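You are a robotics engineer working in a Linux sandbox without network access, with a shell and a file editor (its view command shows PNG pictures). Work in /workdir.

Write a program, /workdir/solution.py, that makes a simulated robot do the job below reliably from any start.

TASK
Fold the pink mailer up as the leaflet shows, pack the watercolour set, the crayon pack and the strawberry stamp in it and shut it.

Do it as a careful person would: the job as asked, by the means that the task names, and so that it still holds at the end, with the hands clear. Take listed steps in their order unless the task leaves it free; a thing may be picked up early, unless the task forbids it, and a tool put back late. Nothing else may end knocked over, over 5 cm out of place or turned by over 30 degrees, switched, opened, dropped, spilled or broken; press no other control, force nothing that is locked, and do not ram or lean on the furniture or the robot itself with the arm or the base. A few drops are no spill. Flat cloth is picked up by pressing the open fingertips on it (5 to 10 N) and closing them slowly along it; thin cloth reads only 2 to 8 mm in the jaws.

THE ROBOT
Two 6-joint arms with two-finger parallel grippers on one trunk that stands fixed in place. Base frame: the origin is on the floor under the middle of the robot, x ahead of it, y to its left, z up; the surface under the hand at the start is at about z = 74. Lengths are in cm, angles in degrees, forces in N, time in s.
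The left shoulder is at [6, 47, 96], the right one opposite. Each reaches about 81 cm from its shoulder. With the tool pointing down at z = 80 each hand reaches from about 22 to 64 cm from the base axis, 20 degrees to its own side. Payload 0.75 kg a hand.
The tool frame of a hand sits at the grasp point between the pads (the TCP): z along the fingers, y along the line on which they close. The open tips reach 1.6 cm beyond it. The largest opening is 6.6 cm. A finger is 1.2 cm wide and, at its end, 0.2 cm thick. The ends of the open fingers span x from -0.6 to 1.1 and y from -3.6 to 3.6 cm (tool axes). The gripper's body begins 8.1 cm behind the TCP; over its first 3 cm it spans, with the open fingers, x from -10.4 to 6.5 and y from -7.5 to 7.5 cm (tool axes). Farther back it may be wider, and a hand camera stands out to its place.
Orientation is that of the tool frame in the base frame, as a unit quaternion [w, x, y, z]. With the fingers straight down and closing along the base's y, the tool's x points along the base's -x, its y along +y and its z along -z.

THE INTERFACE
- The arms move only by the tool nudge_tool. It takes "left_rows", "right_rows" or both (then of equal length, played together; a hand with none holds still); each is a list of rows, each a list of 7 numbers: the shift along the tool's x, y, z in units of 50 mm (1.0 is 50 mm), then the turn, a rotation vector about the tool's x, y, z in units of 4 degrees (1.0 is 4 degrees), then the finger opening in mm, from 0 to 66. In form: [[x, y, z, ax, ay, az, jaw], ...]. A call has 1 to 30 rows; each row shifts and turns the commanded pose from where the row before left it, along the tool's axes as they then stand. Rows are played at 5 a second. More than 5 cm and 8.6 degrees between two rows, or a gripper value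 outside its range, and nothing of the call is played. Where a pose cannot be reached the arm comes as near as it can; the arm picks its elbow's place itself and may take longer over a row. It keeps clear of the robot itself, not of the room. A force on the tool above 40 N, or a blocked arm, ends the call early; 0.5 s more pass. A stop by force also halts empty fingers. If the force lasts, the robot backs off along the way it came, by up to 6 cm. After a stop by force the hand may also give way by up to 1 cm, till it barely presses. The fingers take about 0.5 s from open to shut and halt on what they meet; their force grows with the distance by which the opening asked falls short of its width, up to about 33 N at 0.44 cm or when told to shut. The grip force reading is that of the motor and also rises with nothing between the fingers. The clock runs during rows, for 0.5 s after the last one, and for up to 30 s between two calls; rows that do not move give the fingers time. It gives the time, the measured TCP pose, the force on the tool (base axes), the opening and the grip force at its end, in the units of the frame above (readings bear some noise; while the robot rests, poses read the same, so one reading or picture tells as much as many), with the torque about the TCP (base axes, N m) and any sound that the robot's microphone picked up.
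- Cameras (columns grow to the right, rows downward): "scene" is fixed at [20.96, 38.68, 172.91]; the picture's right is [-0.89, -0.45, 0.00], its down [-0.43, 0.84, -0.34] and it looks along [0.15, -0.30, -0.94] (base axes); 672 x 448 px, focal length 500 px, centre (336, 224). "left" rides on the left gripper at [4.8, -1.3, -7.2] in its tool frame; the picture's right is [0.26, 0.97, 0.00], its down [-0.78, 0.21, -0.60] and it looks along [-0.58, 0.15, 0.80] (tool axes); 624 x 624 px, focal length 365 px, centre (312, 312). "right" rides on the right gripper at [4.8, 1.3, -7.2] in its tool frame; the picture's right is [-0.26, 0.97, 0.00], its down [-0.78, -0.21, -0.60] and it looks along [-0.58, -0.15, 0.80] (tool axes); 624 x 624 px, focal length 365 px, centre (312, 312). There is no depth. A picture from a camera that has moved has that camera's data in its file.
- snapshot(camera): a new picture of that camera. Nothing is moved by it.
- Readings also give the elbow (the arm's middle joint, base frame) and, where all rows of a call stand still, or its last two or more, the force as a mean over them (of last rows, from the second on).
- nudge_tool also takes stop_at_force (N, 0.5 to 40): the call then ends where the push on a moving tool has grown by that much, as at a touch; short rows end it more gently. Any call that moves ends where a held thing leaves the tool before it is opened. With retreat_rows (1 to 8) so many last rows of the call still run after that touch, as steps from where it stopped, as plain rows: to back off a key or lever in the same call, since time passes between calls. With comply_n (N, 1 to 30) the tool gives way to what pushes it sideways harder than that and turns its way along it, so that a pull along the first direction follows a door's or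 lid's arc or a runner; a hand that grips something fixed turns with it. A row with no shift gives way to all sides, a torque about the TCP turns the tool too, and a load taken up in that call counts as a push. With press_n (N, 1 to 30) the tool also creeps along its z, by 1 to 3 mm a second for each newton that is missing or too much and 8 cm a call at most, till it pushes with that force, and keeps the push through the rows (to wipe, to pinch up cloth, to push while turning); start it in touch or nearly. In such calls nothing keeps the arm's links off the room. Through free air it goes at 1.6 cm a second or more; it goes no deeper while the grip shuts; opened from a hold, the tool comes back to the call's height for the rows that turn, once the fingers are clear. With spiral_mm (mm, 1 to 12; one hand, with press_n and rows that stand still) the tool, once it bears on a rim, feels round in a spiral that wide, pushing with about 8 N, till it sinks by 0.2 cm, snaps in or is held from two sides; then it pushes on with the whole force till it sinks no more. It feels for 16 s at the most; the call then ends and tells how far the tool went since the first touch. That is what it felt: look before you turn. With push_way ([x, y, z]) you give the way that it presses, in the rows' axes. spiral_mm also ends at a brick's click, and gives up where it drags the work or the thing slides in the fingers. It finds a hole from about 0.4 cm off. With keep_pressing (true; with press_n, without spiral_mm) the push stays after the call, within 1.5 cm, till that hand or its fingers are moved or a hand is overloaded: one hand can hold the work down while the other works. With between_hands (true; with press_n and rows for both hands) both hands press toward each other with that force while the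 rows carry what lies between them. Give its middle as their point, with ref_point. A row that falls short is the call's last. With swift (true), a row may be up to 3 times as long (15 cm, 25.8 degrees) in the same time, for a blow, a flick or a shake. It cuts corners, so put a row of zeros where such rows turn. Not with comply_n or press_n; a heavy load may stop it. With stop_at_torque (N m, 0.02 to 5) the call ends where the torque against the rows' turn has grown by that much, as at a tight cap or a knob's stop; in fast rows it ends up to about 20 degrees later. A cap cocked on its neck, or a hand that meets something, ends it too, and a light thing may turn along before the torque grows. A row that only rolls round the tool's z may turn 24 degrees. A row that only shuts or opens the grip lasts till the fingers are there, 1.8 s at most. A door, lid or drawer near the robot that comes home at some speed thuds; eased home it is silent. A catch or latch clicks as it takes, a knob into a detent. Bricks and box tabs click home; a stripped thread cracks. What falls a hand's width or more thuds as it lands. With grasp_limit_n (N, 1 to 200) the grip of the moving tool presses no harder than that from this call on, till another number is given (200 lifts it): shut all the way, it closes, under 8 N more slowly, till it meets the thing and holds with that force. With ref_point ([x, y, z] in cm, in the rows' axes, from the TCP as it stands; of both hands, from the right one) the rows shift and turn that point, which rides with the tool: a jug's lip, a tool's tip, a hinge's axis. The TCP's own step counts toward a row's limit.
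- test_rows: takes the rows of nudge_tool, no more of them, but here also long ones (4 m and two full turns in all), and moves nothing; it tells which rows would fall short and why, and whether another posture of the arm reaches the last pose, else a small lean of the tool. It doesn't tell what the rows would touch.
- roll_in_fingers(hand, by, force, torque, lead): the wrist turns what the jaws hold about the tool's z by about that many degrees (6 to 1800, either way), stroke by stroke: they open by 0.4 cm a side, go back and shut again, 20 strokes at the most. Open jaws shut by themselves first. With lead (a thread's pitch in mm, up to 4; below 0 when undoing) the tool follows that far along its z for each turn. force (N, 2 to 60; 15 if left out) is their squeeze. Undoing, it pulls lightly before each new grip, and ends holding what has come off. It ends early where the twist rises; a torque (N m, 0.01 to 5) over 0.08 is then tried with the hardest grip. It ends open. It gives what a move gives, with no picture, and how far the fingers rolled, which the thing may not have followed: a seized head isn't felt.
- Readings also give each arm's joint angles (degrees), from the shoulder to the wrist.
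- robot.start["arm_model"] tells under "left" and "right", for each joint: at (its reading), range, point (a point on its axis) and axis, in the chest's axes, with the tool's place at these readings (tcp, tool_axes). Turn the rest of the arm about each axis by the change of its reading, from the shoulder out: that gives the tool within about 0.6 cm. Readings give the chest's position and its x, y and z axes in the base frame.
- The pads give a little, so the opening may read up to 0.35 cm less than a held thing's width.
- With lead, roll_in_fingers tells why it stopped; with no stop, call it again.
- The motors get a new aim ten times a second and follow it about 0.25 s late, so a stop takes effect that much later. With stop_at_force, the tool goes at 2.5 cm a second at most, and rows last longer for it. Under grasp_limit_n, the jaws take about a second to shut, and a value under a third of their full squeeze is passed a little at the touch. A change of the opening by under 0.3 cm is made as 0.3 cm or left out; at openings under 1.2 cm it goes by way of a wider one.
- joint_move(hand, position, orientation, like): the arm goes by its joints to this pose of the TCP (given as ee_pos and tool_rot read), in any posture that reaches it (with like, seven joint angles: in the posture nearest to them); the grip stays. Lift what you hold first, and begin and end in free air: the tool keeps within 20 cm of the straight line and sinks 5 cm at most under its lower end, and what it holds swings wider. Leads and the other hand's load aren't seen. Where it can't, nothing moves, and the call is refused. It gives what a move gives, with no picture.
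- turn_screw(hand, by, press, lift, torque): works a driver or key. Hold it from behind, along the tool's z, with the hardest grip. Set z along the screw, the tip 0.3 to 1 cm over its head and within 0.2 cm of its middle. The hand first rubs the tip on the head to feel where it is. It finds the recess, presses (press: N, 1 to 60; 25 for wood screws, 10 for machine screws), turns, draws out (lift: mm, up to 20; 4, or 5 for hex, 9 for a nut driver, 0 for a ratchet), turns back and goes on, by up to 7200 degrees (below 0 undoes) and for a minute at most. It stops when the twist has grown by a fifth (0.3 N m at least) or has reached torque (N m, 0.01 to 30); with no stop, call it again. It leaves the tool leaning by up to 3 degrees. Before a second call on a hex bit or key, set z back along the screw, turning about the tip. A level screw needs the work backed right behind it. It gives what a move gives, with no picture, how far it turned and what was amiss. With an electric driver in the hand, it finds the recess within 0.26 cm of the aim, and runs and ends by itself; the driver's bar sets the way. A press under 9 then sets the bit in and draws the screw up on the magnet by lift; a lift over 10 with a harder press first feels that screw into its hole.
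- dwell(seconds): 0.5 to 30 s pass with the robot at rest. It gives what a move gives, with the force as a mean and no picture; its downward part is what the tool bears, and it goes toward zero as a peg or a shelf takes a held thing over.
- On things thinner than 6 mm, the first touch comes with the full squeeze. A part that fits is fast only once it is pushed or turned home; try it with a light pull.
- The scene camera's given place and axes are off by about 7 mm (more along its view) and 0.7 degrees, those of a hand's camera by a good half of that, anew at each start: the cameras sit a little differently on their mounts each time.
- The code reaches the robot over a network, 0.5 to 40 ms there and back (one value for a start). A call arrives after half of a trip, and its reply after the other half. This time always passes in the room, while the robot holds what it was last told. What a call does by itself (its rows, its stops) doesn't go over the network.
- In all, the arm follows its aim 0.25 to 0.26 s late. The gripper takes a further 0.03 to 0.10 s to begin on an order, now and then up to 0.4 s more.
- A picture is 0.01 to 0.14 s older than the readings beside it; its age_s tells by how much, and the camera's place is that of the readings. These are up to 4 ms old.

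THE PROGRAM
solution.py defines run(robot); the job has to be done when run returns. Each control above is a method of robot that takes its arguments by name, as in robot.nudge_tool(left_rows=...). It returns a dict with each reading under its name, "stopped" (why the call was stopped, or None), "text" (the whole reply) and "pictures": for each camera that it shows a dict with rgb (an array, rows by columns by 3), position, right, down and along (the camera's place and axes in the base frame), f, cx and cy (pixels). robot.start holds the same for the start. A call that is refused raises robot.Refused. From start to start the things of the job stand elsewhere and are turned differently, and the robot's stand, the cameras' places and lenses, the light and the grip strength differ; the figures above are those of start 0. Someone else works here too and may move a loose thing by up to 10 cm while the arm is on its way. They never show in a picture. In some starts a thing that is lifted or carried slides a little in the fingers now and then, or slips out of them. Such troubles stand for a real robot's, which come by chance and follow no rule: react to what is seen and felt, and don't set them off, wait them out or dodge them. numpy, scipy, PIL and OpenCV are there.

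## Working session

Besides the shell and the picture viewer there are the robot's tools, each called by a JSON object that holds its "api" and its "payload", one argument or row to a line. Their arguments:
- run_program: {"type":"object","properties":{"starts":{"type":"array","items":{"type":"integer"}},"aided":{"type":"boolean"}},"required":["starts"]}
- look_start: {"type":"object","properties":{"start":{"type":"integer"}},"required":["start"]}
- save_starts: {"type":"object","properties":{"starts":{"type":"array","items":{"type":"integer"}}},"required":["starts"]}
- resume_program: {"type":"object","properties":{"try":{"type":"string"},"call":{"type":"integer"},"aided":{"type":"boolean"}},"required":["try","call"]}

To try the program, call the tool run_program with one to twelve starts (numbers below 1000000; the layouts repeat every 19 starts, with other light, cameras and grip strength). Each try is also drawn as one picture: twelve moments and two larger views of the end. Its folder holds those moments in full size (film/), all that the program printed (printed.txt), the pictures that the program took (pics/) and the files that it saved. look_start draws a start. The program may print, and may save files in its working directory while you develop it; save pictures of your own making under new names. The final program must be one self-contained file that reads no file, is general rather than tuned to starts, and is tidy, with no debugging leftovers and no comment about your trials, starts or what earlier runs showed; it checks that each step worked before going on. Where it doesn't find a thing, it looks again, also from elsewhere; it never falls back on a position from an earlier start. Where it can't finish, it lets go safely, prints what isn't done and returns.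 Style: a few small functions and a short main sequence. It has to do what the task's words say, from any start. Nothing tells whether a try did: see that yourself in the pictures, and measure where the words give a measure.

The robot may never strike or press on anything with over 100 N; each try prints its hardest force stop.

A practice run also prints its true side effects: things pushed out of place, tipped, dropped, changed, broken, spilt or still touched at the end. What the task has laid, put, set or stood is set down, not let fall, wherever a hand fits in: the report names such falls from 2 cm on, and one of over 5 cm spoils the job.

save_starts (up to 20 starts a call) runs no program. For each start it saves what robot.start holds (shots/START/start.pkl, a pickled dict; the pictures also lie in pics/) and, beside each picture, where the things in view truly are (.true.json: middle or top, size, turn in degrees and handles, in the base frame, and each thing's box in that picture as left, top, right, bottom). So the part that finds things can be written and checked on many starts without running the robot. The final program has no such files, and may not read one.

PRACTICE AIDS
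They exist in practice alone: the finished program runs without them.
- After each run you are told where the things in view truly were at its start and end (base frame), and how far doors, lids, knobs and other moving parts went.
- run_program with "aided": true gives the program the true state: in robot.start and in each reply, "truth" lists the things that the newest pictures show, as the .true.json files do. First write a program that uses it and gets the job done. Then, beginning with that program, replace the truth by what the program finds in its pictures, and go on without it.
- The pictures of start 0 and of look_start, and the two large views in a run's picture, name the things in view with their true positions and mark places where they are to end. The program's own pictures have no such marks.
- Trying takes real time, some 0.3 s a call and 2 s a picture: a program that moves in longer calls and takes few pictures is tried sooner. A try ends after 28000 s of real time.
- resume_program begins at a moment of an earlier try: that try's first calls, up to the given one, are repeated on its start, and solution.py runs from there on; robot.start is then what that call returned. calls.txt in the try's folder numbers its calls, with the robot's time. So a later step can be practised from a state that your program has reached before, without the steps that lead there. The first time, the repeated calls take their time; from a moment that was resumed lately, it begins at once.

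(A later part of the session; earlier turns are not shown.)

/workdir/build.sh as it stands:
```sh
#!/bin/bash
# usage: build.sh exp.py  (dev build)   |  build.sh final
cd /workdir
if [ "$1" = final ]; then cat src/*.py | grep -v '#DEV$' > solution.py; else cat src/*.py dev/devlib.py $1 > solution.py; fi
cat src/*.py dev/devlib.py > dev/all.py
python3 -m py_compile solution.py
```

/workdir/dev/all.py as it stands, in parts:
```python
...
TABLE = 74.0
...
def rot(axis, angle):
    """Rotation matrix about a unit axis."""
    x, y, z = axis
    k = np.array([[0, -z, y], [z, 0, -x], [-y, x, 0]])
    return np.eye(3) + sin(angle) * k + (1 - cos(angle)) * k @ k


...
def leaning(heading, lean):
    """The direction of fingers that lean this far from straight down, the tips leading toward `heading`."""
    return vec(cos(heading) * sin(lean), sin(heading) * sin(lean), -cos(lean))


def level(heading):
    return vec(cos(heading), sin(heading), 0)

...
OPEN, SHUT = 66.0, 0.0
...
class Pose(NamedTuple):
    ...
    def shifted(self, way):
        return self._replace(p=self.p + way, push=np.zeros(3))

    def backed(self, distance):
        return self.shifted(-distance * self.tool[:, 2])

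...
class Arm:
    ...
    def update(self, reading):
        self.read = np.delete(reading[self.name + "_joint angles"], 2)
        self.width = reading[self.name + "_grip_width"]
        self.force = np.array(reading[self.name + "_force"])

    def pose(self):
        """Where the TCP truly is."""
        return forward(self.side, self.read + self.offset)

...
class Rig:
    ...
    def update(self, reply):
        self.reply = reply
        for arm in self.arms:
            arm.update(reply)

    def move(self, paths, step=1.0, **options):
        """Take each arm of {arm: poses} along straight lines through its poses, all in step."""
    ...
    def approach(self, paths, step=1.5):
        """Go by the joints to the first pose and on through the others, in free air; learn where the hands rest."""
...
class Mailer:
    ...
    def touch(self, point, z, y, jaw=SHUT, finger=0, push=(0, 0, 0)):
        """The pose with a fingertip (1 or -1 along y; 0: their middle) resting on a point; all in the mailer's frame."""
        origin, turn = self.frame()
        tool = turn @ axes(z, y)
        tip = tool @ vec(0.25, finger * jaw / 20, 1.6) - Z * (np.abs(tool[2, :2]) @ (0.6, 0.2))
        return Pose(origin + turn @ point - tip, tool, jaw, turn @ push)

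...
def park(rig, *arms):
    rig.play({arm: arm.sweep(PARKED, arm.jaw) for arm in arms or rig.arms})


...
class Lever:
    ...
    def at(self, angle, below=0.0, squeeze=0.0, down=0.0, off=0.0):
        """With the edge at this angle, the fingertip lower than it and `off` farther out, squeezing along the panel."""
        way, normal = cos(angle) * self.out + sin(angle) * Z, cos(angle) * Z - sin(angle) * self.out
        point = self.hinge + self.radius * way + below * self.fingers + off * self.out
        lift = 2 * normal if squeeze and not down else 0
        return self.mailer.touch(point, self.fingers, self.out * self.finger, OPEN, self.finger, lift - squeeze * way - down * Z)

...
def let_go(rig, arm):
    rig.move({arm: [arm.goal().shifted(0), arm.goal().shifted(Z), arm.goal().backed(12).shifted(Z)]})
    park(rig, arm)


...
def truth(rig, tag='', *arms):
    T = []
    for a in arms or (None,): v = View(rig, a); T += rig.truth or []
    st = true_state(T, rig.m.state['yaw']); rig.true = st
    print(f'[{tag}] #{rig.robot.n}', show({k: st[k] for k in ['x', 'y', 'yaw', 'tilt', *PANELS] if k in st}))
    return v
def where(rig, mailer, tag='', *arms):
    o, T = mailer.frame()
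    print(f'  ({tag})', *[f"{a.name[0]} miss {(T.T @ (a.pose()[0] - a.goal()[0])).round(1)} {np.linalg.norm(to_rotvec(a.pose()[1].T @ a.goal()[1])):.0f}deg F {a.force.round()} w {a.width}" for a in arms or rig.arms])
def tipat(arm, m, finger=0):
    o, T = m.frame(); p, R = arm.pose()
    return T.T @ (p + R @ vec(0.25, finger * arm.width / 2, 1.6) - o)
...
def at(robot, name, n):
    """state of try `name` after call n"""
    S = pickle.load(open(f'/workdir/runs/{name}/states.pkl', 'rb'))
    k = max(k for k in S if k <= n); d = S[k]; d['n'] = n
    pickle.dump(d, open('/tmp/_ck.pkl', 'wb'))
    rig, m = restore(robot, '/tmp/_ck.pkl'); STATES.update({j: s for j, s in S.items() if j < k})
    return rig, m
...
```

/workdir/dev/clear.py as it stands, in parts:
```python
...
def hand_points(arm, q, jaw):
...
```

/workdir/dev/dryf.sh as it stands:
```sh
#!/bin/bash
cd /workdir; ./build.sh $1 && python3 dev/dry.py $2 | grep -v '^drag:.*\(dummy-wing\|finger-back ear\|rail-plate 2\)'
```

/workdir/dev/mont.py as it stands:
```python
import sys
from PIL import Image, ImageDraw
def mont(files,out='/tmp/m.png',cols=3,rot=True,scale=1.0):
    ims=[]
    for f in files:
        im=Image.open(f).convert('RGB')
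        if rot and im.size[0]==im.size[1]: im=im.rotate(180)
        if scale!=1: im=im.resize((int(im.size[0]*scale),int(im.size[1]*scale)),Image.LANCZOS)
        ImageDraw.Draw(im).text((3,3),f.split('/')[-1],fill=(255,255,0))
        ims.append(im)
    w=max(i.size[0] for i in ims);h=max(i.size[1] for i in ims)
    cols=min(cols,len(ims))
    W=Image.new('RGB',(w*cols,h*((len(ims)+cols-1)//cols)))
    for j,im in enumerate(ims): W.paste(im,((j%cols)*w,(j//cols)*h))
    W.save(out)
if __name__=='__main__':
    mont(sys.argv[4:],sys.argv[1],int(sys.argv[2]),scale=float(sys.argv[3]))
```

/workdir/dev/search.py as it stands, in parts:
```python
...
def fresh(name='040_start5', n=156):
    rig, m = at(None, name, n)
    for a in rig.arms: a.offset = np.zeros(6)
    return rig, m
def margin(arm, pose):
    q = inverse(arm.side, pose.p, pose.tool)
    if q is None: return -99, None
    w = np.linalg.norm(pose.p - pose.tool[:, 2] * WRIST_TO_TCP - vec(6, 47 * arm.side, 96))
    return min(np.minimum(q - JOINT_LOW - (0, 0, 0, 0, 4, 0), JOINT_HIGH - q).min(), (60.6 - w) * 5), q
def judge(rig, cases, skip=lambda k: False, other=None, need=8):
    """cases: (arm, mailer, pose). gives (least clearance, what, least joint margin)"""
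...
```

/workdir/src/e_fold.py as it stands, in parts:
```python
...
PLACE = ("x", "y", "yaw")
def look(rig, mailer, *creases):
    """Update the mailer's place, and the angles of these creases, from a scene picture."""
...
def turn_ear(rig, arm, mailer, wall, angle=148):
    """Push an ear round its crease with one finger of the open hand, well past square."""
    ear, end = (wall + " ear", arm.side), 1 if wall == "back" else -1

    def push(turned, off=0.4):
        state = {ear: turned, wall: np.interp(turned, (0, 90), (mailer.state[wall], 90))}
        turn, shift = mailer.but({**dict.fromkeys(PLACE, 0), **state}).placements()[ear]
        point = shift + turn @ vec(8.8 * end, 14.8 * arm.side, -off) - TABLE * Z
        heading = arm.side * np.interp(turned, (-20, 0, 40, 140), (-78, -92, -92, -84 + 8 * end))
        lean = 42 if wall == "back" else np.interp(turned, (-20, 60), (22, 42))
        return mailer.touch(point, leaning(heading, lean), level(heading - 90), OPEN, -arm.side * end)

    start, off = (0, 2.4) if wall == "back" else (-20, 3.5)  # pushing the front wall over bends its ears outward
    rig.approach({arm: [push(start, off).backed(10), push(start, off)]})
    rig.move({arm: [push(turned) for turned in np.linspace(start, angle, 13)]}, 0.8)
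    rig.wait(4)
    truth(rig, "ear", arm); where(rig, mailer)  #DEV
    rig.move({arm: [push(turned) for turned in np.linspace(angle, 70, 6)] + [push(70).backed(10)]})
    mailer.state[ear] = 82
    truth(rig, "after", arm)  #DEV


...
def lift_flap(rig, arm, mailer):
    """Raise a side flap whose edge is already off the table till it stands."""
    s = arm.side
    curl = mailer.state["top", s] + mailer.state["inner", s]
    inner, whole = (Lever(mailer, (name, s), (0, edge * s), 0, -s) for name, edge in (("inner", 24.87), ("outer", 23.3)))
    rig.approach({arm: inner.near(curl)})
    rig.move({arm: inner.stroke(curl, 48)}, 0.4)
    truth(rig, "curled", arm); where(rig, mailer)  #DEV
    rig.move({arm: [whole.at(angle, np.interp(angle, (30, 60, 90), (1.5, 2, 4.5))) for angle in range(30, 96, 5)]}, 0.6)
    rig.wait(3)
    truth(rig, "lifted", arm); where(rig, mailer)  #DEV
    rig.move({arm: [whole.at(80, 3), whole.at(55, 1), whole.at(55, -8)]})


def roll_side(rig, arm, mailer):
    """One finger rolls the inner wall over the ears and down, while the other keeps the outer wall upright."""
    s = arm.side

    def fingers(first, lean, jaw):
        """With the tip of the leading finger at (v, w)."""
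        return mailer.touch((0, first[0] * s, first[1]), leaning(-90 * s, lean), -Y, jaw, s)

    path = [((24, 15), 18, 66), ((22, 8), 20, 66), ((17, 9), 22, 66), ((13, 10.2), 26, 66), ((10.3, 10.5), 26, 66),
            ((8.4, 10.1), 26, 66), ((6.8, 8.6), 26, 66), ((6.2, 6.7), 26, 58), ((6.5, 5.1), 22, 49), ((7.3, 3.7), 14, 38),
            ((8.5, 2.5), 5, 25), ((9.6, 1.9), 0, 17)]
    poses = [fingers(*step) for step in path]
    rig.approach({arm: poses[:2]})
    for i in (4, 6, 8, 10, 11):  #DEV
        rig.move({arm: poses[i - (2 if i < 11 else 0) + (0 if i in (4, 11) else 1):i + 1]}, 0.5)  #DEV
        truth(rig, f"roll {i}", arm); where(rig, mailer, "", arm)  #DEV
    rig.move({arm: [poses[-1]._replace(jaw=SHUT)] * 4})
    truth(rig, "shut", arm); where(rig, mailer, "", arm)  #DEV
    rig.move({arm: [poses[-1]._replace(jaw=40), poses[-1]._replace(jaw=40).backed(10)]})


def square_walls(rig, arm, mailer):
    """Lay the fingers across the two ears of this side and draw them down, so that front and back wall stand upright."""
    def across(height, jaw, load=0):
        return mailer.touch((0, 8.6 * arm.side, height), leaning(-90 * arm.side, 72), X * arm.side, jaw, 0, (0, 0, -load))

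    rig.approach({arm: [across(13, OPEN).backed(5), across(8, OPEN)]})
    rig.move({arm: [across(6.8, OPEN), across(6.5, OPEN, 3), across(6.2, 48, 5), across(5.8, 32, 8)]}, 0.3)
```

{"api": "resume_program", "payload": {
  "try": "049_start5",
  "call": 262,
  "aided": true
}}

```text
start 5: the program ran to its end; ended at 743 s after 21 calls; force stops 1, the hardest at 41 N; side effects: prize right side is still touched; prize right inner is still touched; prize left front ear is still touched; prize left back ear is still touched; picture: runs/050_start5/film.png
truly, at the start (base frame, cm): pink mailer middle [31.0, 2.2, 74.1], turned -102.0 degrees; watercolour set middle [52.5, -29.1, 75.7], turned -86.0 degrees; pink mailer inside top [31.4, 2.2, 74.3], turned -102.0 degrees; crayon pack middle [43.7, -30.0, 75.7], turned -81.0 degrees; strawberry stamp middle [61.2, -28.2, 75.8], turned -79.0 degrees; pink mailer back wall middle [40.9, 0.1, 74.1], turned to -0.0 degrees (shut 90.0, open 0.0); pink mailer left outer wall middle [34.1, 16.2, 74.1], turned to 0.0 degrees (shut 90.0, open 0.0); pink mailer left back ear middle [43.6, 13.3, 74.1], turned to 0.0 degrees (shut 90.0, open 0.0); pink mailer front wall middle [21.2, 4.4, 74.1], turned to 0.0 degrees (shut 90.0, open 0.0); pink mailer left wall top middle [34.8, 19.8, 74.1], turned to 0.0 degrees (shut 90.0, open 0.0); pink mailer lid middle [50.5, -2.0, 74.1], turned to 0.0 degrees (shut 90.0, open 0.0); pink mailer right outer wall middle [28.0, -11.7, 74.1], turned to 0.0 degrees (shut 90.0, open 0.0); pink mailer right back ear middle [37.9, -13.1, 74.1], turned to 0.0 degrees (shut 90.0, open 0.0); pink mailer left front ear middle [24.2, 17.5, 74.1], turned to -0.0 degrees (shut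 90.0, open 0.0); pink mailer left lid wing middle [53.2, 10.0, 74.1], turned to 0.0 degrees (shut 90.0, open 0.0); pink mailer left inner wall middle [35.6, 23.4, 74.1], turned to 0.0 degrees (shut 90.0, open 0.0)
truly, at the end (base frame, cm): pink mailer middle [34.3, 10.3, 76.4], turned -90.0 degrees; watercolour set middle [52.5, -29.1, 75.7], turned -86.0 degrees; pink mailer inside top [34.7, 10.3, 76.6], turned -90.0 degrees; crayon pack middle [43.7, -30.0, 75.7], turned -81.0 degrees; strawberry stamp middle [61.2, -28.2, 75.8], turned -79.0 degrees; pink mailer right wall top middle [34.4, -0.1, 85.6], turned to 44.3 degrees (shut 90.0, open 0.0); pink mailer right inner wall middle [34.3, 3.1, 84.3], turned to 73.2 degrees (shut 90.0, open 0.0); pink mailer right outer wall middle [34.4, -0.3, 82.0], turned to 78.6 degrees (shut 90.0, open 0.0); pink mailer left front ear middle [30.3, 22.3, 77.5], turned to 68.4 degrees (shut 90.0, open 0.0); pink mailer left back ear middle [38.6, 22.5, 77.6], turned to 64.9 degrees (shut 90.0, open 0.0); pink mailer right back ear middle [38.3, 0.6, 82.0], turned to 87.9 degrees (shut 90.0, open 0.0); pink mailer left outer wall middle [34.3, 24.3, 74.2], turned to 10.2 degrees (shut 90.0, open 0.0); pink mailer left wall top middle [34.3, 28.0, 74.1], turned to 1.3 degrees (shut 90.0, open 0.0); pink mailer left lid wing middle [40.7, 24.8, 87.2], turned to 22.3 degrees (shut 90.0, open 0.0); pink mailer right lid wing middle [41.7, 0.9, 92.0], turned to 0.1 degrees (shut 90.0, open 0.0); pink mailer left inner wall middle [34.3, 31.7, 74.2], turned to 0.5 degrees (shut 90.0, open 0.0)
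truly, parts that move: pink mailer back wall turns from 90 (shut) to 0 (open) degrees: -0 at the start, -0 to 83 on the way, 82.9 at the end; pink mailer left outer wall turns from 90 (shut) to 0 (open) degrees: 0 at the start, 0 to 10.2 on the way, 10.2 at the end; pink mailer left back ear turns from 90 (shut) to 0 (open) degrees: 0 at the start, 0 to 80.7 on the way, 64.9 at the end; pink mailer front wall turns from 90 (shut) to 0 (open) degrees: 0 at the start, 0 to 91.1 on the way, 88.9 at the end; pink mailer left wall top turns from 90 (shut) to 0 (open) degrees: 0 at the start, 0 to 1.3 on the way, 1.3 at the end; pink mailer lid turns from 90 (shut) to 0 (open) degrees: 0 at the start, 0 to 3.6 on the way, 3.6 at the end; pink mailer right outer wall turns from 90 (shut) to 0 (open) degrees: 0 at the start, 0 to 90.4 on the way, 78.6 at the end; pink mailer right back ear turns from 90 (shut) to 0 (open) degrees: 0 at the start, 0 to 90.4 on the way, 87.9 at the end
7 y=11.1 yaw=-2 front=91 back=90 lid=4 Lfe=63 Lbe=55 Lw=22 Rfe=90 Rbe=90 Ro=90 Rt=78 Ri=103
  () r miss [-1.2 -1.  -1.5] 3deg F [ 4. 12. 30.] w 0.92
: 3.04
left_finger_force: 0.1
left_joint angles: [11.1, 36.9, 0.0, 129.8, 93.2, 70.9, -167.7]
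left_elbow: [28.38, 42.6, 116.4]
right_ee_pos: [31.65, 1.21, 76.07]
right_tool_rot: [-0.002, 0.998, -0.049, -0.028]
right_force: [4.4, 12.3, 29.6]
right_moment: [-0.49, 0.13, 0.03]
right_grip_width: 0.92
right_finger_force: 6.3
right_joint angles: [60.9, 54.2, 0.0, 60.8, 3.2, 66.1, -114.9]
right_elbow: [19.49, -22.7, 108.68]
right joints allow a turn about the tool's z of: [290.0, -60.0]
chest position: [-0.06, -0.02, 96.02]
chest axes: [[1.0, 0.0, 0.0006], [0.0, 1.0, 0.0002], [-0.0006, -0.0002, 1.0]]
[open] #270 x=34.0 y=11.2 yaw=-1 front=91 back=90 lid=4 Lfe=64 Lbe=58 Lw=22 Rfe=90 Rbe=90 Ro=90 Rt=74 Ri=105
[up] #272 x=34.1 y=11.1 yaw=-1 tilt=6 front=90 back=89 lid=4 Lfe=65 Lbe=59 Lw=22 Lo=6 Rfe=90 Rbe=90 Ro=89 Rt=63 Ri=106
[shut] #274 x=34.2 y=11.1 yaw=0 tilt=6 front=90 back=89 lid=3 Lfe=66 Lbe=60 Lw=22 Lo=6 Rfe=90 Rbe=90 Ro=90 Rt=65 Ri=115
  () r miss [-0.2 -0.8 -0.2] 1deg F [ 3.  1. -7.] w 0.92
10.9
STOP stopped in row 15 (right hand): the force on the tool passed its limit at 41 N (the readin
  aligned left [0. 0. 0.] 735.7 None
  aligned right [0.  0.1 0. ] 736.4 None
stopped in row 15 (right hand): the force on the tool passed its limit at 41 N (the readings are from after the stop); the commanded pose is now the measured one
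[down] #278 x=33.6 y=10.4 yaw=-2 front=91 back=91 lid=4 Lfe=54 Lbe=50 Lw=22 Rfe=90 Rbe=90 Ro=90 Rt=71 Ri=109
  () r miss [0.  0.1 0. ] 0deg F [ 7. 13. -1.] w 0.92
 [-0.14, 0.02, 0.07]
left_grip_width: 3.14
left_finger_force: 0.1
left_joint angles: [11.2, 37.1, 0.0, 130.0, 93.1, 71.0, -167.0]
left_elbow: [28.4, 42.59, 116.29]
right_ee_pos: [31.64, 0.5, 76.12]
right_tool_rot: [0.01, 0.998, -0.049, -0.028]
right_force: [6.8, 12.8, -1.4]
right_moment: [-0.12, 0.27, 0.01]
right_grip_width: 0.92
right_finger_force: 10.8
right_joint angles: [60.8, 53.8, 0.0, 61.6, 2.5, 67.0, -114.6]
right_elbow: [19.5, -22.82, 108.89]
chest position: [-0.02, -0.0, 96.02]
chest axes: [[1.0, 0.0, 0.0001], [0.0, 1.0, 0.0], [-0.0001, 0.0, 1.0]]
stops so far: 1, the hardest at 41 N
[open] #280 x=34.5 y=11.0 yaw=0 tilt=4 front=89 back=88 lid=4 Lfe=62 Lbe=60 Lw=22 Lo=4 Rfe=90 Rbe=90 Ro=90 Rt=63 Ri=108
[end] #283 x=34.3 y=10.3 yaw=0 tilt=11 front=88 back=85 lid=4 Lfe=68 Lbe=65 Lw=22 Lo=10 Rfe=88 Rbe=88 Ro=79 Rt=44 Ri=73
```

```bash
cd /workdir; grep -v '^left\|^right\|^chest' runs/050_start5/printed.txt | head -20; ls runs/050_start5/pics | head -30
```

```text
[up] #264 x=34.1 y=12.3 yaw=-2 front=88 back=85 lid=3 Lfe=81 Lbe=74 Lw=22 Rfe=90 Rbe=90 Ro=90 Rt=59 Ri=111
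[shut] #266 x=34.1 y=12.2 yaw=-2 front=88 back=85 lid=3 Lfe=80 Lbe=74 Lw=22 Rfe=90 Rbe=90 Ro=90 Rt=59 Ri=119
  () r miss [-0.4  0.2  0.6] 1deg F [-0.  1. -0.] w 0.96
3.9
[down] #268 x=33.7 y=11.1 yaw=-2 front=91 back=90 lid=4 Lfe=63 Lbe=55 Lw=22 Rfe=90 Rbe=90 Ro=90 Rt=78 Ri=103
  () r miss [-1.2 -1.  -1.5] 3deg F [ 4. 12. 30.] w 0.92
: 3.04
[open] #270 x=34.0 y=11.2 yaw=-1 front=91 back=90 lid=4 Lfe=64 Lbe=58 Lw=22 Rfe=90 Rbe=90 Ro=90 Rt=74 Ri=105
[up] #272 x=34.1 y=11.1 yaw=-1 tilt=6 front=90 back=89 lid=4 Lfe=65 Lbe=59 Lw=22 Lo=6 Rfe=90 Rbe=90 Ro=89 Rt=63 Ri=106
[shut] #274 x=34.2 y=11.1 yaw=0 tilt=6 front=90 back=89 lid=3 Lfe=66 Lbe=60 Lw=22 Lo=6 Rfe=90 Rbe=90 Ro=90 Rt=65 Ri=115
  () r miss [-0.2 -0.8 -0.2] 1deg F [ 3.  1. -7.] w 0.92
10.9
STOP stopped in row 15 (right hand): the force on the tool passed its limit at 41 N (the readin
  aligned left [0. 0. 0.] 735.7 None
  aligned right [0.  0.1 0. ] 736.4 None
stopped in row 15 (right hand): the force on the tool passed its limit at 41 N (the readings are from after the stop); the commanded pose is now the measured one
[down] #278 x=33.6 y=10.4 yaw=-2 front=91 back=91 lid=4 Lfe=54 Lbe=50 Lw=22 Rfe=90 Rbe=90 Ro=90 Rt=71 Ri=109
  () r miss [0.  0.1 0. ] 0deg F [ 7. 13. -1.] w 0.92
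 [-0.14, 0.02, 0.07]
stops so far: 1, the hardest at 41 N
322_right.json
322_right.png
324_right.json
324_right.png
326_right.json
326_right.png
328_right.json
328_right.png
330_right.json
330_right.png
332_right.json
332_right.png
334_right.json
334_right.png
339_right.json
339_right.png
341_right.json
341_right.png
343_right.json
343_right.png
344_scene.json
344_scene.png
```

```bash
cd /workdir/runs/050_start5/pics; python3 ../../../dev/mont.py /tmp/a.png 2 1 324_right.png 326_right.png 328_right.png 343_right.png
```

```text
(no output)
```

View /tmp/a.png

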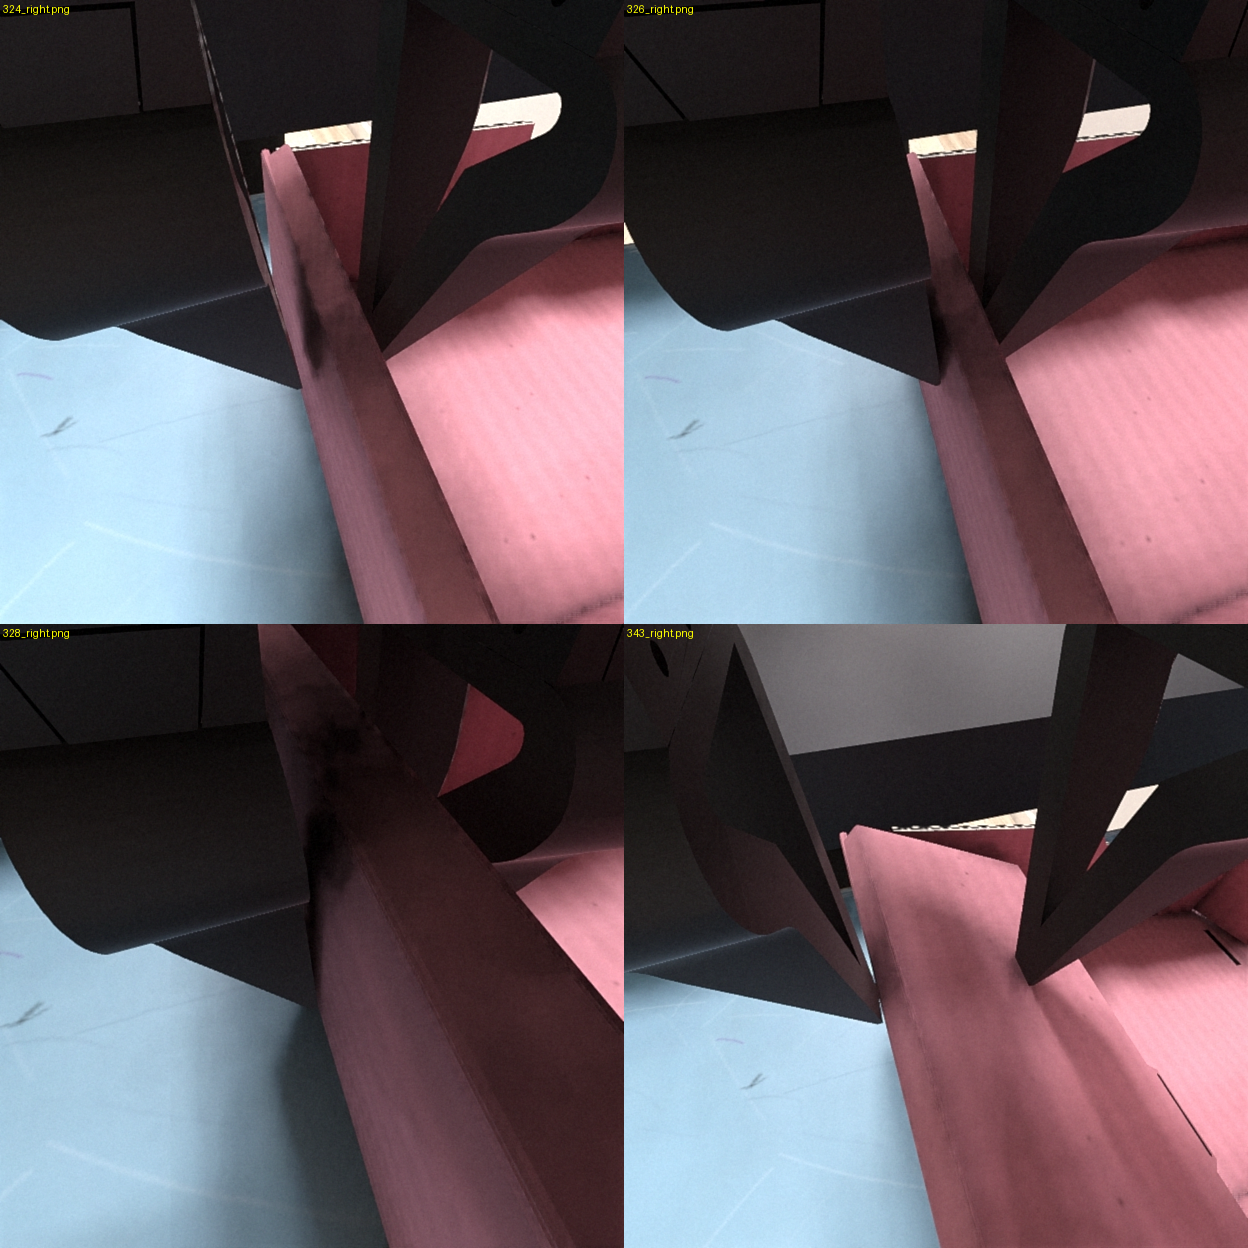

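```bash
cd /workdir; cat > /tmp/s1.py <<'E'
import sys; sys.path.insert(0,'/workdir/dev')
from search import *
rig,m=fresh('049_start5',262)
m.state.update({'front':90,'back':88,('outer',-1):90,('top',-1):90,('inner',-1):90,('wing',1):22,'lid':3})
for k in (('front ear',-1),('back ear',-1)): m.state[k]=90
res=[]
for u0,w0 in ((0,2.5),(2,2.5),(2,4)):
  R=m.touch((u0,-10.45,w0),-Z,-Y,10)
  mr,qr=margin(rig.right,R); O=np.vstack(list(hand_points(rig.right,qr,10).values()))
  print(u0,w0,mr,judge(rig,[(rig.right,m,R)],lambda k:k[0]=='finger'))
  for u in (-3.5,-5):
   for head in (-90,-75,-60,-45):
    for lean in (50,60,70,78):
      for roll in (0,180,90,-90):
        z=leaning(head,lean); y=rot(z,roll)@level(head+90)
        P=m.touch((u,-10.7,7.1),z,y,0)
        j=judge(rig,[(rig.left,m,P)],lambda k:k[0]=='finger' and k[1]!='other hand',lambda a:O)
        if j[0]>0: res.append((j[0],u0,w0,u,head,lean,roll,j[1],j[2]))
for r in sorted(res,key=lambda r:-r[0])[:25]: print(r)
E
python3 /tmp/s1.py
```

```text
0 2.5 13.876132620742098 (np.float64(0.5), ('right', ('cam', ('wing', -1))), 14)
2 2.5 11.612392866009742 (np.float64(0.3), ('right', ('cam', 'lid')), 12)
2 4 12.940971912135282 (np.float64(0.3), ('right', ('cam', 'lid')), 13)
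(np.float64(0.4), 2, 4, -5, -90, 70, -90, ('left', ('rail', 'front')), 25)
(np.float64(0.3), 2, 2.5, -3.5, -90, 78, -90, ('left', ('dummy', 'lid')), 23)
(np.float64(0.1), 0, 2.5, -5, -90, 78, -90, ('left', ('cam', 'front')), 21)
(np.float64(0.1), 2, 2.5, -5, -90, 78, -90, ('left', ('cam', 'front')), 21)
(np.float64(0.1), 2, 4, -3.5, -90, 70, 0, ('left', ('cam', 'front')), 13)
(np.float64(0.1), 2, 4, -5, -90, 70, 180, ('left', ('dummy', 'front')), 24)
(np.float64(0.1), 2, 4, -5, -90, 78, -90, ('left', ('cam', 'front')), 21)
```

```bash
cd /workdir; cat > dev/e21.py <<'E'
def run(robot):
    rig, m = at(robot, '049_start5', 255)
    arm = rig.right; s = -1
    def fingers(first, lean, jaw):
        return m.touch((0, first[0] * s, first[1]), leaning(-90 * s, lean), -Y, jaw, s)
    def f(v, w, jaw, load=0, lean=0):
        return m.touch((0, s * v, w), leaning(-90 * s, lean), -Y, jaw, 0, (0, 0, -load))
    rig.move({arm: [fingers((7.6, 4.7), 12, 36), fingers((8.8, 4.6), 4, 23), fingers((9.6, 4.6), 0, 16)]}, 0.5)
    truth(rig, 'in', arm)
    rig.move({arm: [f(10.45, 4.6, 0)] * 8}, grasp_limit_n=8)
    truth(rig, 'shut', arm); where(rig, m, '', arm); print(rig.reply.get('right_finger_force'))
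    for load in (6, 10, 14, 18, 22, 26):
        try:
            rig.move({arm: [f(10.45, 4.6, 0, load)] * 3}, 0.3)
        except Trouble as e: print(e); break
        truth(rig, f'down {load}', arm); where(rig, m, '', arm)
        if tipat(arm, m)[2] < 2: break
    rig.move({arm: [f(10.45, tipat(arm, m)[2], 0), f(10.45, tipat(arm, m)[2], 0)]}, 0.5)
    truth(rig, 'eased', arm)
    rig.move({arm: [f(10.45, tipat(arm, m)[2], 30)] * 3}, 0.5, grasp_limit_n=200)
    truth(rig, 'open', arm)
E
dev/dryf.sh dev/e21.py
```

```text
dry ok; least margin (16, '', 'right', 2, array([  60.,   51.,   58.,    3.,   69., -115.]))
 r rail-inner R 0.4
```

{"api": "resume_program", "payload": {
  "try": "049_start5",
  "call": 255,
  "aided": true
}}

```text
start 5: the program ran to its end; ended at 727 s after 19 calls; force stops 0; side effects: prize right side is still touched; prize left front ear is still touched; prize left back ear is still touched; picture: runs/051_start5/film.png
truly, at the start (base frame, cm): pink mailer middle [31.0, 2.2, 74.1], turned -102.0 degrees; watercolour set middle [52.5, -29.1, 75.7], turned -86.0 degrees; pink mailer inside top [31.4, 2.2, 74.3], turned -102.0 degrees; crayon pack middle [43.7, -30.0, 75.7], turned -81.0 degrees; strawberry stamp middle [61.2, -28.2, 75.8], turned -79.0 degrees; pink mailer back wall middle [40.9, 0.1, 74.1], turned to -0.0 degrees (shut 90.0, open 0.0); pink mailer left outer wall middle [34.1, 16.2, 74.1], turned to 0.0 degrees (shut 90.0, open 0.0); pink mailer left back ear middle [43.6, 13.3, 74.1], turned to 0.0 degrees (shut 90.0, open 0.0); pink mailer front wall middle [21.2, 4.4, 74.1], turned to 0.0 degrees (shut 90.0, open 0.0); pink mailer left wall top middle [34.8, 19.8, 74.1], turned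 to 0.0 degrees (shut 90.0, open 0.0); pink mailer lid middle [50.5, -2.0, 74.1], turned to 0.0 degrees (shut 90.0, open 0.0); pink mailer right outer wall middle [28.0, -11.7, 74.1], turned to 0.0 degrees (shut 90.0, open 0.0); pink mailer right back ear middle [37.9, -13.1, 74.1], turned to 0.0 degrees (shut 90.0, open 0.0); pink mailer left front ear middle [24.2, 17.5, 74.1], turned to -0.0 degrees (shut 90.0, open 0.0); pink mailer left lid wing middle [53.2, 10.0, 74.1], turned to 0.0 degrees (shut 90.0, open 0.0); pink mailer left inner wall middle [35.6, 23.4, 74.1], turned to 0.0 degrees (shut 90.0, open 0.0)
truly, at the end (base frame, cm): pink mailer middle [34.2, 11.3, 74.3], turned -90.0 degrees; watercolour set middle [52.5, -29.1, 75.7], turned -86.0 degrees; pink mailer inside top [34.6, 11.3, 74.5], turned -90.0 degrees; crayon pack middle [43.7, -30.0, 75.7], turned -81.0 degrees; strawberry stamp middle [61.2, -28.2, 75.8], turned -79.0 degrees; pink mailer right inner wall middle [34.1, 1.2, 78.1], turned to 105.9 degrees (shut 90.0, open 0.0); pink mailer right outer wall middle [34.1, 0.5, 77.9], turned to 89.8 degrees (shut 90.0, open 0.0); pink mailer right wall top middle [34.1, 0.9, 81.4], turned to 73.3 degrees (shut 90.0, open 0.0); pink mailer right back ear middle [37.8, 0.8, 77.8], turned to 89.6 degrees (shut 90.0, open 0.0); pink mailer left front ear middle [30.4, 23.2, 77.3], turned to 63.9 degrees (shut 90.0, open 0.0); pink mailer left back ear middle [38.4, 23.4, 77.4], turned to 58.3 degrees (shut 90.0, open 0.0); pink mailer left outer wall middle [34.3, 25.5, 74.2], turned to 1.4 degrees (shut 90.0, open 0.0); pink mailer left lid wing middle [39.6, 23.5, 87.5], turned to 22.3 degrees (shut 90.0, open 0.0); pink mailer left wall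 top middle [34.3, 29.3, 74.2], turned to 0.5 degrees (shut 90.0, open 0.0); pink mailer front wall middle [27.6, 11.4, 77.7], turned to 91.1 degrees (shut 90.0, open 0.0); pink mailer left inner wall middle [34.4, 32.9, 74.3], turned to 0.1 degrees (shut 90.0, open 0.0)
truly, parts that move: pink mailer back wall turns from 90 (shut) to 0 (open) degrees: -0 at the start, -0 to 83 on the way, 82.9 at the end; pink mailer left outer wall turns from 90 (shut) to 0 (open) degrees: 0 at the start, 0 to 1.9 on the way, 1.4 at the end; pink mailer left back ear turns from 90 (shut) to 0 (open) degrees: 0 at the start, 0 to 80.5 on the way, 58.3 at the end; pink mailer front wall turns from 90 (shut) to 0 (open) degrees: 0 at the start, 0 to 91.1 on the way, 91.1 at the end; pink mailer left wall top turns from 90 (shut) to 0 (open) degrees: 0 at the start, 0 to 0.6 on the way, 0.5 at the end; pink mailer lid turns from 90 (shut) to 0 (open) degrees: 0 at the start, 0 to 3.6 on the way, 3.6 at the end; pink mailer right outer wall turns from 90 (shut) to 0 (open) degrees: 0 at the start, 0 to 90.4 on the way, 89.8 at the end; pink mailer right back ear turns from 90 (shut) to 0 (open) degrees: 0 at the start, 0 to 90.4 on the way, 89.6 at the end
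STOP stopped in row 7 (right hand): the held thing left the tool; the commanded pose is now the
  aligned left [ 0. -0.  0.] 713.0 None
  aligned right [ 0. -0. -0.] 713.8 None
[in] #260 x=33.9 y=12.2 yaw=-3 front=87 back=84 lid=4 Lfe=83 Lbe=76 Lw=22 Rfe=90 Rbe=90 Ro=89 Rt=63 Ri=106
[shut] #262 x=33.9 y=12.2 yaw=-3 front=87 back=84 lid=4 Lfe=81 Lbe=74 Lw=22 Rfe=90 Rbe=90 Ro=90 Rt=63 Ri=117
  () r miss [-0.4  0.   0.3] 0deg F [ 6. 11. -0.] w 0.86
15.0
[down 6] #264 x=33.8 y=12.2 yaw=-3 front=88 back=85 lid=4 Lfe=79 Lbe=71 Lw=22 Rfe=90 Rbe=90 Ro=90 Rt=63 Ri=117
  () r miss [-0.4 -0.1 -0.2] 0deg F [ 6. 14. 14.] w 0.82
[down 10] #266 x=33.8 y=12.2 yaw=-3 front=88 back=85 lid=3 Lfe=79 Lbe=71 Lw=22 Rfe=90 Rbe=90 Ro=90 Rt=64 Ri=116
  () r miss [-0.4 -0.1 -0.3] 0deg F [ 6. 12. 20.] w 0.82
[down 14] #268 x=33.8 y=12.2 yaw=-3 front=88 back=85 lid=3 Lfe=78 Lbe=71 Lw=22 Rfe=90 Rbe=90 Ro=90 Rt=64 Ri=116
  () r miss [-0.4 -0.1 -0.4] 0deg F [ 6. 13. 22.] w 0.86
[down 18] #270 x=33.5 y=11.0 yaw=-3 front=91 back=90 lid=3 Lfe=63 Lbe=55 Lw=22 Rfe=90 Rbe=90 Ro=90 Rt=79 Ri=101
  () r miss [-1.  -1.2 -3.3] 3deg F [ 6. 15. 12.] w 0.92
[eased] #272 x=34.1 y=11.3 yaw=-1 front=91 back=90 lid=3 Lfe=64 Lbe=58 Lw=22 Rfe=90 Rbe=90 Ro=90 Rt=75 Ri=105
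[open] #274 x=34.2 y=11.3 yaw=0 front=91 back=89 lid=4 Lfe=64 Lbe=58 Lw=22 Rfe=90 Rbe=90 Ro=90 Rt=73 Ri=106
```

```bash
cd /workdir; cat > dev/e22.py <<'E'
def run(robot):
    rig, m = at(robot, '051_start5', 274)
    arm = rig.right; s = -1
    m.state.update(x=34.2, y=11.3, yaw=0)
    def f(v, w, jaw, load=0, lean=0, u=0):
        return m.touch((u, s * v, w), leaning(-90 * s, lean), -Y, jaw, 0, (0, 0, -load))
    rig.move({arm: [f(10.45, 2, 36), f(10.45, 9, 36)]}, 0.8)
    truth(rig, 'out', arm)
    def t(w, load=0):
        return m.touch((0, s * 10.3, w), leaning(-90 * s, 25), -Y, 0, 0, (0, 0, -load))
    rig.move({arm: [t(9), t(7.2)]}, 0.5)
    for load in (5, 10, 15, 20):
        try:
            rig.move({arm: [t(7.0, load)] * 3}, 0.3)
        except Trouble as e: print(e); break
        truth(rig, f'press {load}', arm); where(rig, m, '', arm)
    print(rig.reply.keys())
    rig.move({arm: [t(7.2), t(10)]}, 0.5)
    truth(rig, 'off', arm)
    p = m.touch((0, -6, 9), leaning(-90, 35), -Y, 66)
    try:
        rig.approach({arm: [p.shifted(Z*5)]})
    except Trouble as e: print(e)
    truth(rig, 'view', arm, None)
E
dev/dryf.sh dev/e22.py
```

```text
dry ok; least margin (14, '', 'right', 2, array([  60.,   53.,   59.,    3.,   66., -117.]))
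 r rail-inner R 0.0
```

```bash
cd /workdir; python3 - <<'E'
s=open('dev/e22.py').read()
i=s.index("    p = m.touch((0, -6, 9)")
s=s[:i]+"    rig.move({arm: [t(10).backed(6)]}); park(rig, arm); let_go(rig, rig.left); truth(rig, 'end')\n"
open('dev/e22.py','w').write(s)
E
dev/dryf.sh dev/e22.py
```

```text
dry ok; least margin (4, 'let_go:732', 'left', 6, array([  12.,   37.,  129.,   93.,   71., -167.]))
 r rail-inner R 0.0
```

{"api": "resume_program", "payload": {
  "try": "051_start5",
  "call": 274,
  "aided": true
}}

```text
start 5: the program ran to its end; ended at 762 s after 20 calls; force stops 1, the hardest at 40 N; side effects: none; picture: runs/052_start5/film.png
truly, at the start (base frame, cm): pink mailer middle [31.0, 2.2, 74.1], turned -102.0 degrees; watercolour set middle [52.5, -29.1, 75.7], turned -86.0 degrees; pink mailer inside top [31.4, 2.2, 74.3], turned -102.0 degrees; crayon pack middle [43.7, -30.0, 75.7], turned -81.0 degrees; strawberry stamp middle [61.2, -28.2, 75.8], turned -79.0 degrees; pink mailer back wall middle [40.9, 0.1, 74.1], turned to -0.0 degrees (shut 90.0, open 0.0); pink mailer left outer wall middle [34.1, 16.2, 74.1], turned to 0.0 degrees (shut 90.0, open 0.0); pink mailer left back ear middle [43.6, 13.3, 74.1], turned to 0.0 degrees (shut 90.0, open 0.0); pink mailer front wall middle [21.2, 4.4, 74.1], turned to 0.0 degrees (shut 90.0, open 0.0); pink mailer left wall top middle [34.8, 19.8, 74.1], turned to 0.0 degrees (shut 90.0, open 0.0); pink mailer lid middle [50.5, -2.0, 74.1], turned to 0.0 degrees (shut 90.0, open 0.0); pink mailer right outer wall middle [28.0, -11.7, 74.1], turned to 0.0 degrees (shut 90.0, open 0.0); pink mailer right back ear middle [37.9, -13.1, 74.1], turned to 0.0 degrees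 (shut 90.0, open 0.0); pink mailer left front ear middle [24.2, 17.5, 74.1], turned to -0.0 degrees (shut 90.0, open 0.0); pink mailer left lid wing middle [53.2, 10.0, 74.1], turned to 0.0 degrees (shut 90.0, open 0.0); pink mailer left inner wall middle [35.6, 23.4, 74.1], turned to 0.0 degrees (shut 90.0, open 0.0)
truly, at the end (base frame, cm): pink mailer middle [34.2, 10.9, 74.1], turned -90.0 degrees; watercolour set middle [52.5, -29.1, 75.7], turned -86.0 degrees; pink mailer inside top [34.6, 10.9, 74.3], turned -90.0 degrees; crayon pack middle [43.7, -30.0, 75.7], turned -81.0 degrees; strawberry stamp middle [61.2, -28.2, 75.8], turned -79.0 degrees; pink mailer left lid wing middle [39.7, 22.9, 87.5], turned to 22.3 degrees (shut 90.0, open 0.0); pink mailer tuck flap middle [40.2, 10.8, 97.0], turned to 0.1 degrees (shut 90.0, open 0.0); prize board middle [52.5, -29.1, 74.4], turned -84.0 degrees; pink mailer left inner wall middle [34.3, 32.5, 74.3], turned to 0.1 degrees (shut 90.0, open 0.0); pink mailer left back ear middle [38.2, 22.6, 77.4], turned to 64.7 degrees (shut 90.0, open 0.0); pink mailer left wall top middle [34.3, 28.8, 74.2], turned to 0.5 degrees (shut 90.0, open 0.0); pink mailer lid middle [40.6, 10.8, 87.4], turned to 2.8 degrees (shut 90.0, open 0.0); pink mailer left outer wall middle [34.3, 25.1, 74.2], turned to 0.6 degrees (shut 90.0, open 0.0); pink mailer left front ear middle [30.5, 22.5, 77.4], turned to 68.8 degrees (shut 90.0, open 0.0); pink mailer back wall middle [40.9, 10.8, 77.6], turned to 89.8 degrees (shut 90.0, open 0.0); pink mailer right lid wing middle [40.6, -1.4, 87.6], turned to -1.5 degrees (shut 90.0, open 0.0)
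truly, parts that move: pink mailer back wall turns from 90 (shut) to 0 (open) degrees: -0 at the start, -0 to 89.8 on the way, 89.8 at the end; pink mailer left outer wall turns from 90 (shut) to 0 (open) degrees: 0 at the start, 0 to 1.9 on the way, 0.6 at the end; pink mailer left back ear turns from 90 (shut) to 0 (open) degrees: 0 at the start, 0 to 80.5 on the way, 64.7 at the end; pink mailer front wall turns from 90 (shut) to 0 (open) degrees: 0 at the start, 0 to 91.1 on the way, 91.1 at the end; pink mailer left wall top turns from 90 (shut) to 0 (open) degrees: 0 at the start, 0 to 0.6 on the way, 0.5 at the end; pink mailer lid turns from 90 (shut) to 0 (open) degrees: 0 at the start, 0 to 2.8 on the way, 2.8 at the end; pink mailer right outer wall turns from 90 (shut) to 0 (open) degrees: 0 at the start, 0 to 90.4 on the way, 89.6 at the end; pink mailer right back ear turns from 90 (shut) to 0 (open) degrees: 0 at the start, 0 to 90.4 on the way, 89.6 at the end
[out] #276 x=34.2 y=11.2 yaw=0 front=91 back=89 Lfe=64 Lbe=58 Lw=22 Rbe=90 Ro=90 Rt=73 Ri=106
[press 5] #279 x=34.2 y=11.2 yaw=0 front=91 back=90 Lfe=63 Lbe=57 Lw=22 Rbe=90 Ro=90 Rt=78 Ri=101
  () r miss [-0.2 -0.3  0. ] 0deg F [ 1.  2. 14.] w 0.0
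  SOUND 280 heard: click, click
[press 10] #281 x=34.2 y=11.2 yaw=0 front=91 back=90 Lfe=63 Lbe=57 Lw=22 Rbe=90 Ro=90 Rt=86 Ri=94
  () r miss [-0.3 -0.2 -0.1] 0deg F [ 3.  5. 21.] w 0.0
[press 15] #283 x=34.2 y=11.2 yaw=0 front=91 back=90 Lfe=62 Lbe=57 Lw=22 Rbe=90 Ro=90 Rt=87 Ri=92
  () r miss [-0.3 -0.3 -0.2] 0deg F [ 7. 14. 27.] w 0.0
STOP stopped in row 4 (right hand): the force on the tool passed its limit at 40 N (the reading
  aligned left [ 0.  0. -0.] 739.4 None
  aligned right [0. 0. 0.] 740.1 None
stopped in row 4 (right hand): the force on the tool passed its limit at 40 N (the readings are from after the stop); the commanded pose is now the measured one
dict_keys(['stopped', 'text', 'time_s', 'left_ee_pos', 'left_tool_rot', 'left_force', 'left_moment', 'left_grip_width', 'left_finger_force', 'left_joint angles', 'left_elbow', 'right_ee_pos', 'right_tool_rot', 'right_force', 'right_moment', 'right_grip_width', 'right_finger_force', 'right_joint angles', 'right_elbow', 'chest position', 'chest axes', 'stops so far', 'truth', 'pictures'])
[off] #288 x=34.2 y=10.9 yaw=0 front=91 back=90 Lfe=60 Lbe=54 Lw=22 Rbe=90 Ro=90 Rt=92 Ri=88
[end] #294 x=34.2 y=10.9 yaw=0 front=91 back=90 lid=3 Lfe=69 Lbe=65 Lw=22
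```

```bash
cd /workdir; cat dev/e19.py; python3 - <<'E'
s=open('src/e_fold.py').read()
i=s.index("def roll_side"); j=s.index("def square_walls")
new='''def astride(mailer, side, height, jaw, load=0, u=0):
    """The pose with the fingers on both sides of a side wall, the camera toward the lid."""
    return mailer.touch((u, 10.45 * side, height), -Z, -Y, jaw, 0, (0, 0, -load))


def roll_side(rig, arm, mailer):
    """One finger rolls the inner wall over the ears and down, while the other keeps the outer wall upright."""
    s = arm.side
    path = [(24, 15, 18, 66), (22, 8, 20, 66), (17, 9, 22, 66), (13, 10.2, 26, 66), (10.3, 10.5, 26, 66),
            (8.4, 10.1, 26, 66), (6.8, 8.6, 26, 66), (6.2, 6.7, 26, 58), (6.5, 5.1, 22, 49), (7.3, 3.7, 14, 38),
            (8.5, 2.5, 5, 25), (9.6, 1.9, 0, 17)]  # v and w of the leading fingertip, lean, opening
    poses = [mailer.touch((0, v * s, w), leaning(-90 * s, lean), -Y, jaw, s) for v, w, lean, jaw in path]
    rig.approach({arm: poses[:2]})
    rig.move({arm: poses[2:7]}, 0.5)
    truth(rig, "rolling", arm)  #DEV
    rig.move({arm: poses[7:]}, 0.5)
    rig.move({arm: [astride(mailer, s, 1.9, SHUT)] * 8}, grasp_limit_n=5)
    truth(rig, "shut", arm); where(rig, mailer, rig.reply.get(arm.name + "_finger_force"), arm)  #DEV


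def seat_tabs(rig, arm, mailer):
    """Slide the lightly shut fingers down, so that the tabs enter their slots; then press the wall's top till they click."""
    s = arm.side
    for load in (12, 16, 20):
        rig.move({arm: [astride(mailer, s, 1.2, SHUT, load)] * 2}, 0.3)
        truth(rig, f"drag {load}", arm); where(rig, mailer, rig.reply.get(arm.name + "_finger_force"), arm)  #DEV
        if arm.pose()[0][2] < TABLE + 2.5:
            break
    rig.move({arm: [astride(mailer, s, 1, SHUT)]}, 0.3)
    rig.move({arm: [astride(mailer, s, 1, 36)] * 3 + [astride(mailer, s, 9, 36)]}, grasp_limit_n=200)
    truth(rig, "open", arm)  #DEV

    def top(height, load=0):
        return mailer.touch((0, 10.2 * s, height), leaning(-90 * s, 25), -Y, SHUT, 0, (0, 0, -load))

    rig.move({arm: [top(9), top(7.2), top(7, 12), top(7, 12), top(7.2), top(10)]}, 0.5)
    truth(rig, "pressed", arm)  #DEV


def grip_wall(rig, arm, mailer):
    """Take a finished side wall in the jaws."""
    above, low = (astride(mailer, arm.side, height, 40, u=-1.5) for height in (10, 4))
    rig.approach({arm: [above.shifted(8 * Z - 3 * X), above]})
    rig.move({arm: [low] + [low._replace(jaw=SHUT)] * 3})


def carry(rig, arm, mailer, goal):
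    """Slide the mailer to (x, y, yaw) by the side wall in the jaws, and hold it down there."""
    mailer.state.update(zip(PLACE, goal))
    rig.move({arm: [astride(mailer, arm.side, 4, SHUT, 3, -1.5), astride(mailer, arm.side, 4, SHUT, 10, -1.5)]})


'''
s=s[:i]+new+s[j:]
s=s.replace('''    start, off = (0, 2.4) if wall == "back" else (-20, 3.5)  # pushing the front wall over bends its ears outward
''','''    start, off = (0, 2.4) if wall == "back" else (-20, 3.5)  # pushing the front wall over bends its ears outward
    if mailer.state[ear] > 45:
        start, off = 45, 1.5
''')
s=s.replace("for angle in range(30, 96, 5)]}, 0.6)","for angle in range(30, 91, 5)]}, 0.6)")
open('src/e_fold.py','w').write(s)
E
cat > dev/e23.py <<'E'
def run(robot):
    rig, m = at(robot, '047_start5', 247)
    left, right = rig.arms
    roll_side(rig, right, m)
    let_go(rig, left)
    seat_tabs(rig, right, m)
    park(rig, right)
    m.state.update({'front': 90, 'back': 90, **{(k, -1): 90 for k in ('outer', 'top', 'inner', 'front ear', 'back ear')}})
    look(rig, m)
    grip_wall(rig, right, m)
    carry(rig, right, m, (35, 0, 0))
    where(rig, m, '', right)
    look(rig, m)
    for wall in ('front', 'back'):
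        turn_ear(rig, left, m, wall, 154)
    park(rig, left)
    look(rig, m)
E
dev/dryf.sh dev/e23.py
```

```text
def sync(rig, m, *arms):
    truth(rig, 'sync', *arms)
    m.state.update({k: x for k, x in getattr(rig, 'true', {}).items() if k not in ('tilt', 'x', 'y', 'yaw')})
def run(robot):
    rig, m = at(robot, '045_start5', 199)
    m.state.update(front=76, back=69)
    slide(rig, m, (33, 12, 0))
    arm = rig.right; s = -1
    hold(rig, rig.left, m, (0, 14))
    lever = Lever(m, ('inner', s), (0, 24.87 * s), 0, -s)
    pry(rig, arm, lever, 0, 45)
    rig.wait(2)
    rig.move({arm: lever.away(45)})
    m.state['top', s] = m.state['inner', s] = 7
    if 'DRY' not in globals(): sync(rig, m, arm, None)
    lift_flap(rig, arm, m)
    m.state.update({('top', s): 14, ('inner', s): 14, ('outer', s): 40})
    if 'DRY' not in globals(): sync(rig, m, arm, None)
    roll_side(rig, arm, m)
    park(rig, arm); let_go(rig, rig.left); truth(rig, 'end')
dry ok; least margin (4, 'let_go:732', 'left', 6, array([  12.,   37.,  129.,   93.,   71., -167.]))
roll_side:868 r dummy-plate 2.1
roll_side:869 r dummy-plate 2.1; finger-inner R 0.0
roll_side:871 r finger-inner R 0.1; rail-inner R 0.0
roll_side:872 r rail-inner R 0.2
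seat_tabs:880 r rail-inner R 0.1
seat_tabs:884 r rail-inner R 0.1
seat_tabs:885 r rail-inner R 0.2
grip_wall:898 r cam-lid 1.1; cam-tuck 0.9; cam-wing R 1.1
grip_wall:899 r cam-lid 1.1; cam-tuck 0.9; cam-wing R 1.1; dummy-plate 1.5; finger-top R 0.4
carry:905 r dummy-plate 1.6; finger-top R 0.4
turn_ear:823 l cam-wing L 0.0; rail-wing L 0.0; wrist-wing L 0.5; finger-front ear L 0.0; finger-back ear L 0.0; finger-wing L 0.1
turn_ear:826 l rail-wing L 0.0; finger-front ear L 0.0; finger-back ear L 0.0; cam-wing L 0.0; wrist-wing L 0.2; finger-wing L 0.1
turn_ear:822 l cam-wing L 0.8
```

```bash
cd /workdir; sed -i 's/u=-1.5) for height in (10, 4))/u=-1) for height in (10, 4.5))/; s/astride(mailer, arm.side, 4, SHUT, 3, -1.5), astride(mailer, arm.side, 4, SHUT, 10, -1.5)/astride(mailer, arm.side, 4.5, SHUT, load, -1) for load in (3, 10)/; s/above.shifted(8 \* Z - 3 \* X)/above.shifted(6 * Z - 2 * X)/' src/e_fold.py; python3 - <<'E'
s=open('/workdir/dev/e23.py').read()
s=s[:s.index("    for wall in")]+"    truth(rig, 'end', left, None)\n"
open('/workdir/dev/e23.py','w').write(s)
E
dev/dryf.sh dev/e23.py | head -1
```

```text
dry ok; least margin (4, 'let_go:732', 'left', 6, array([  12.,   37.,  129.,   93.,   71., -167.]))
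```

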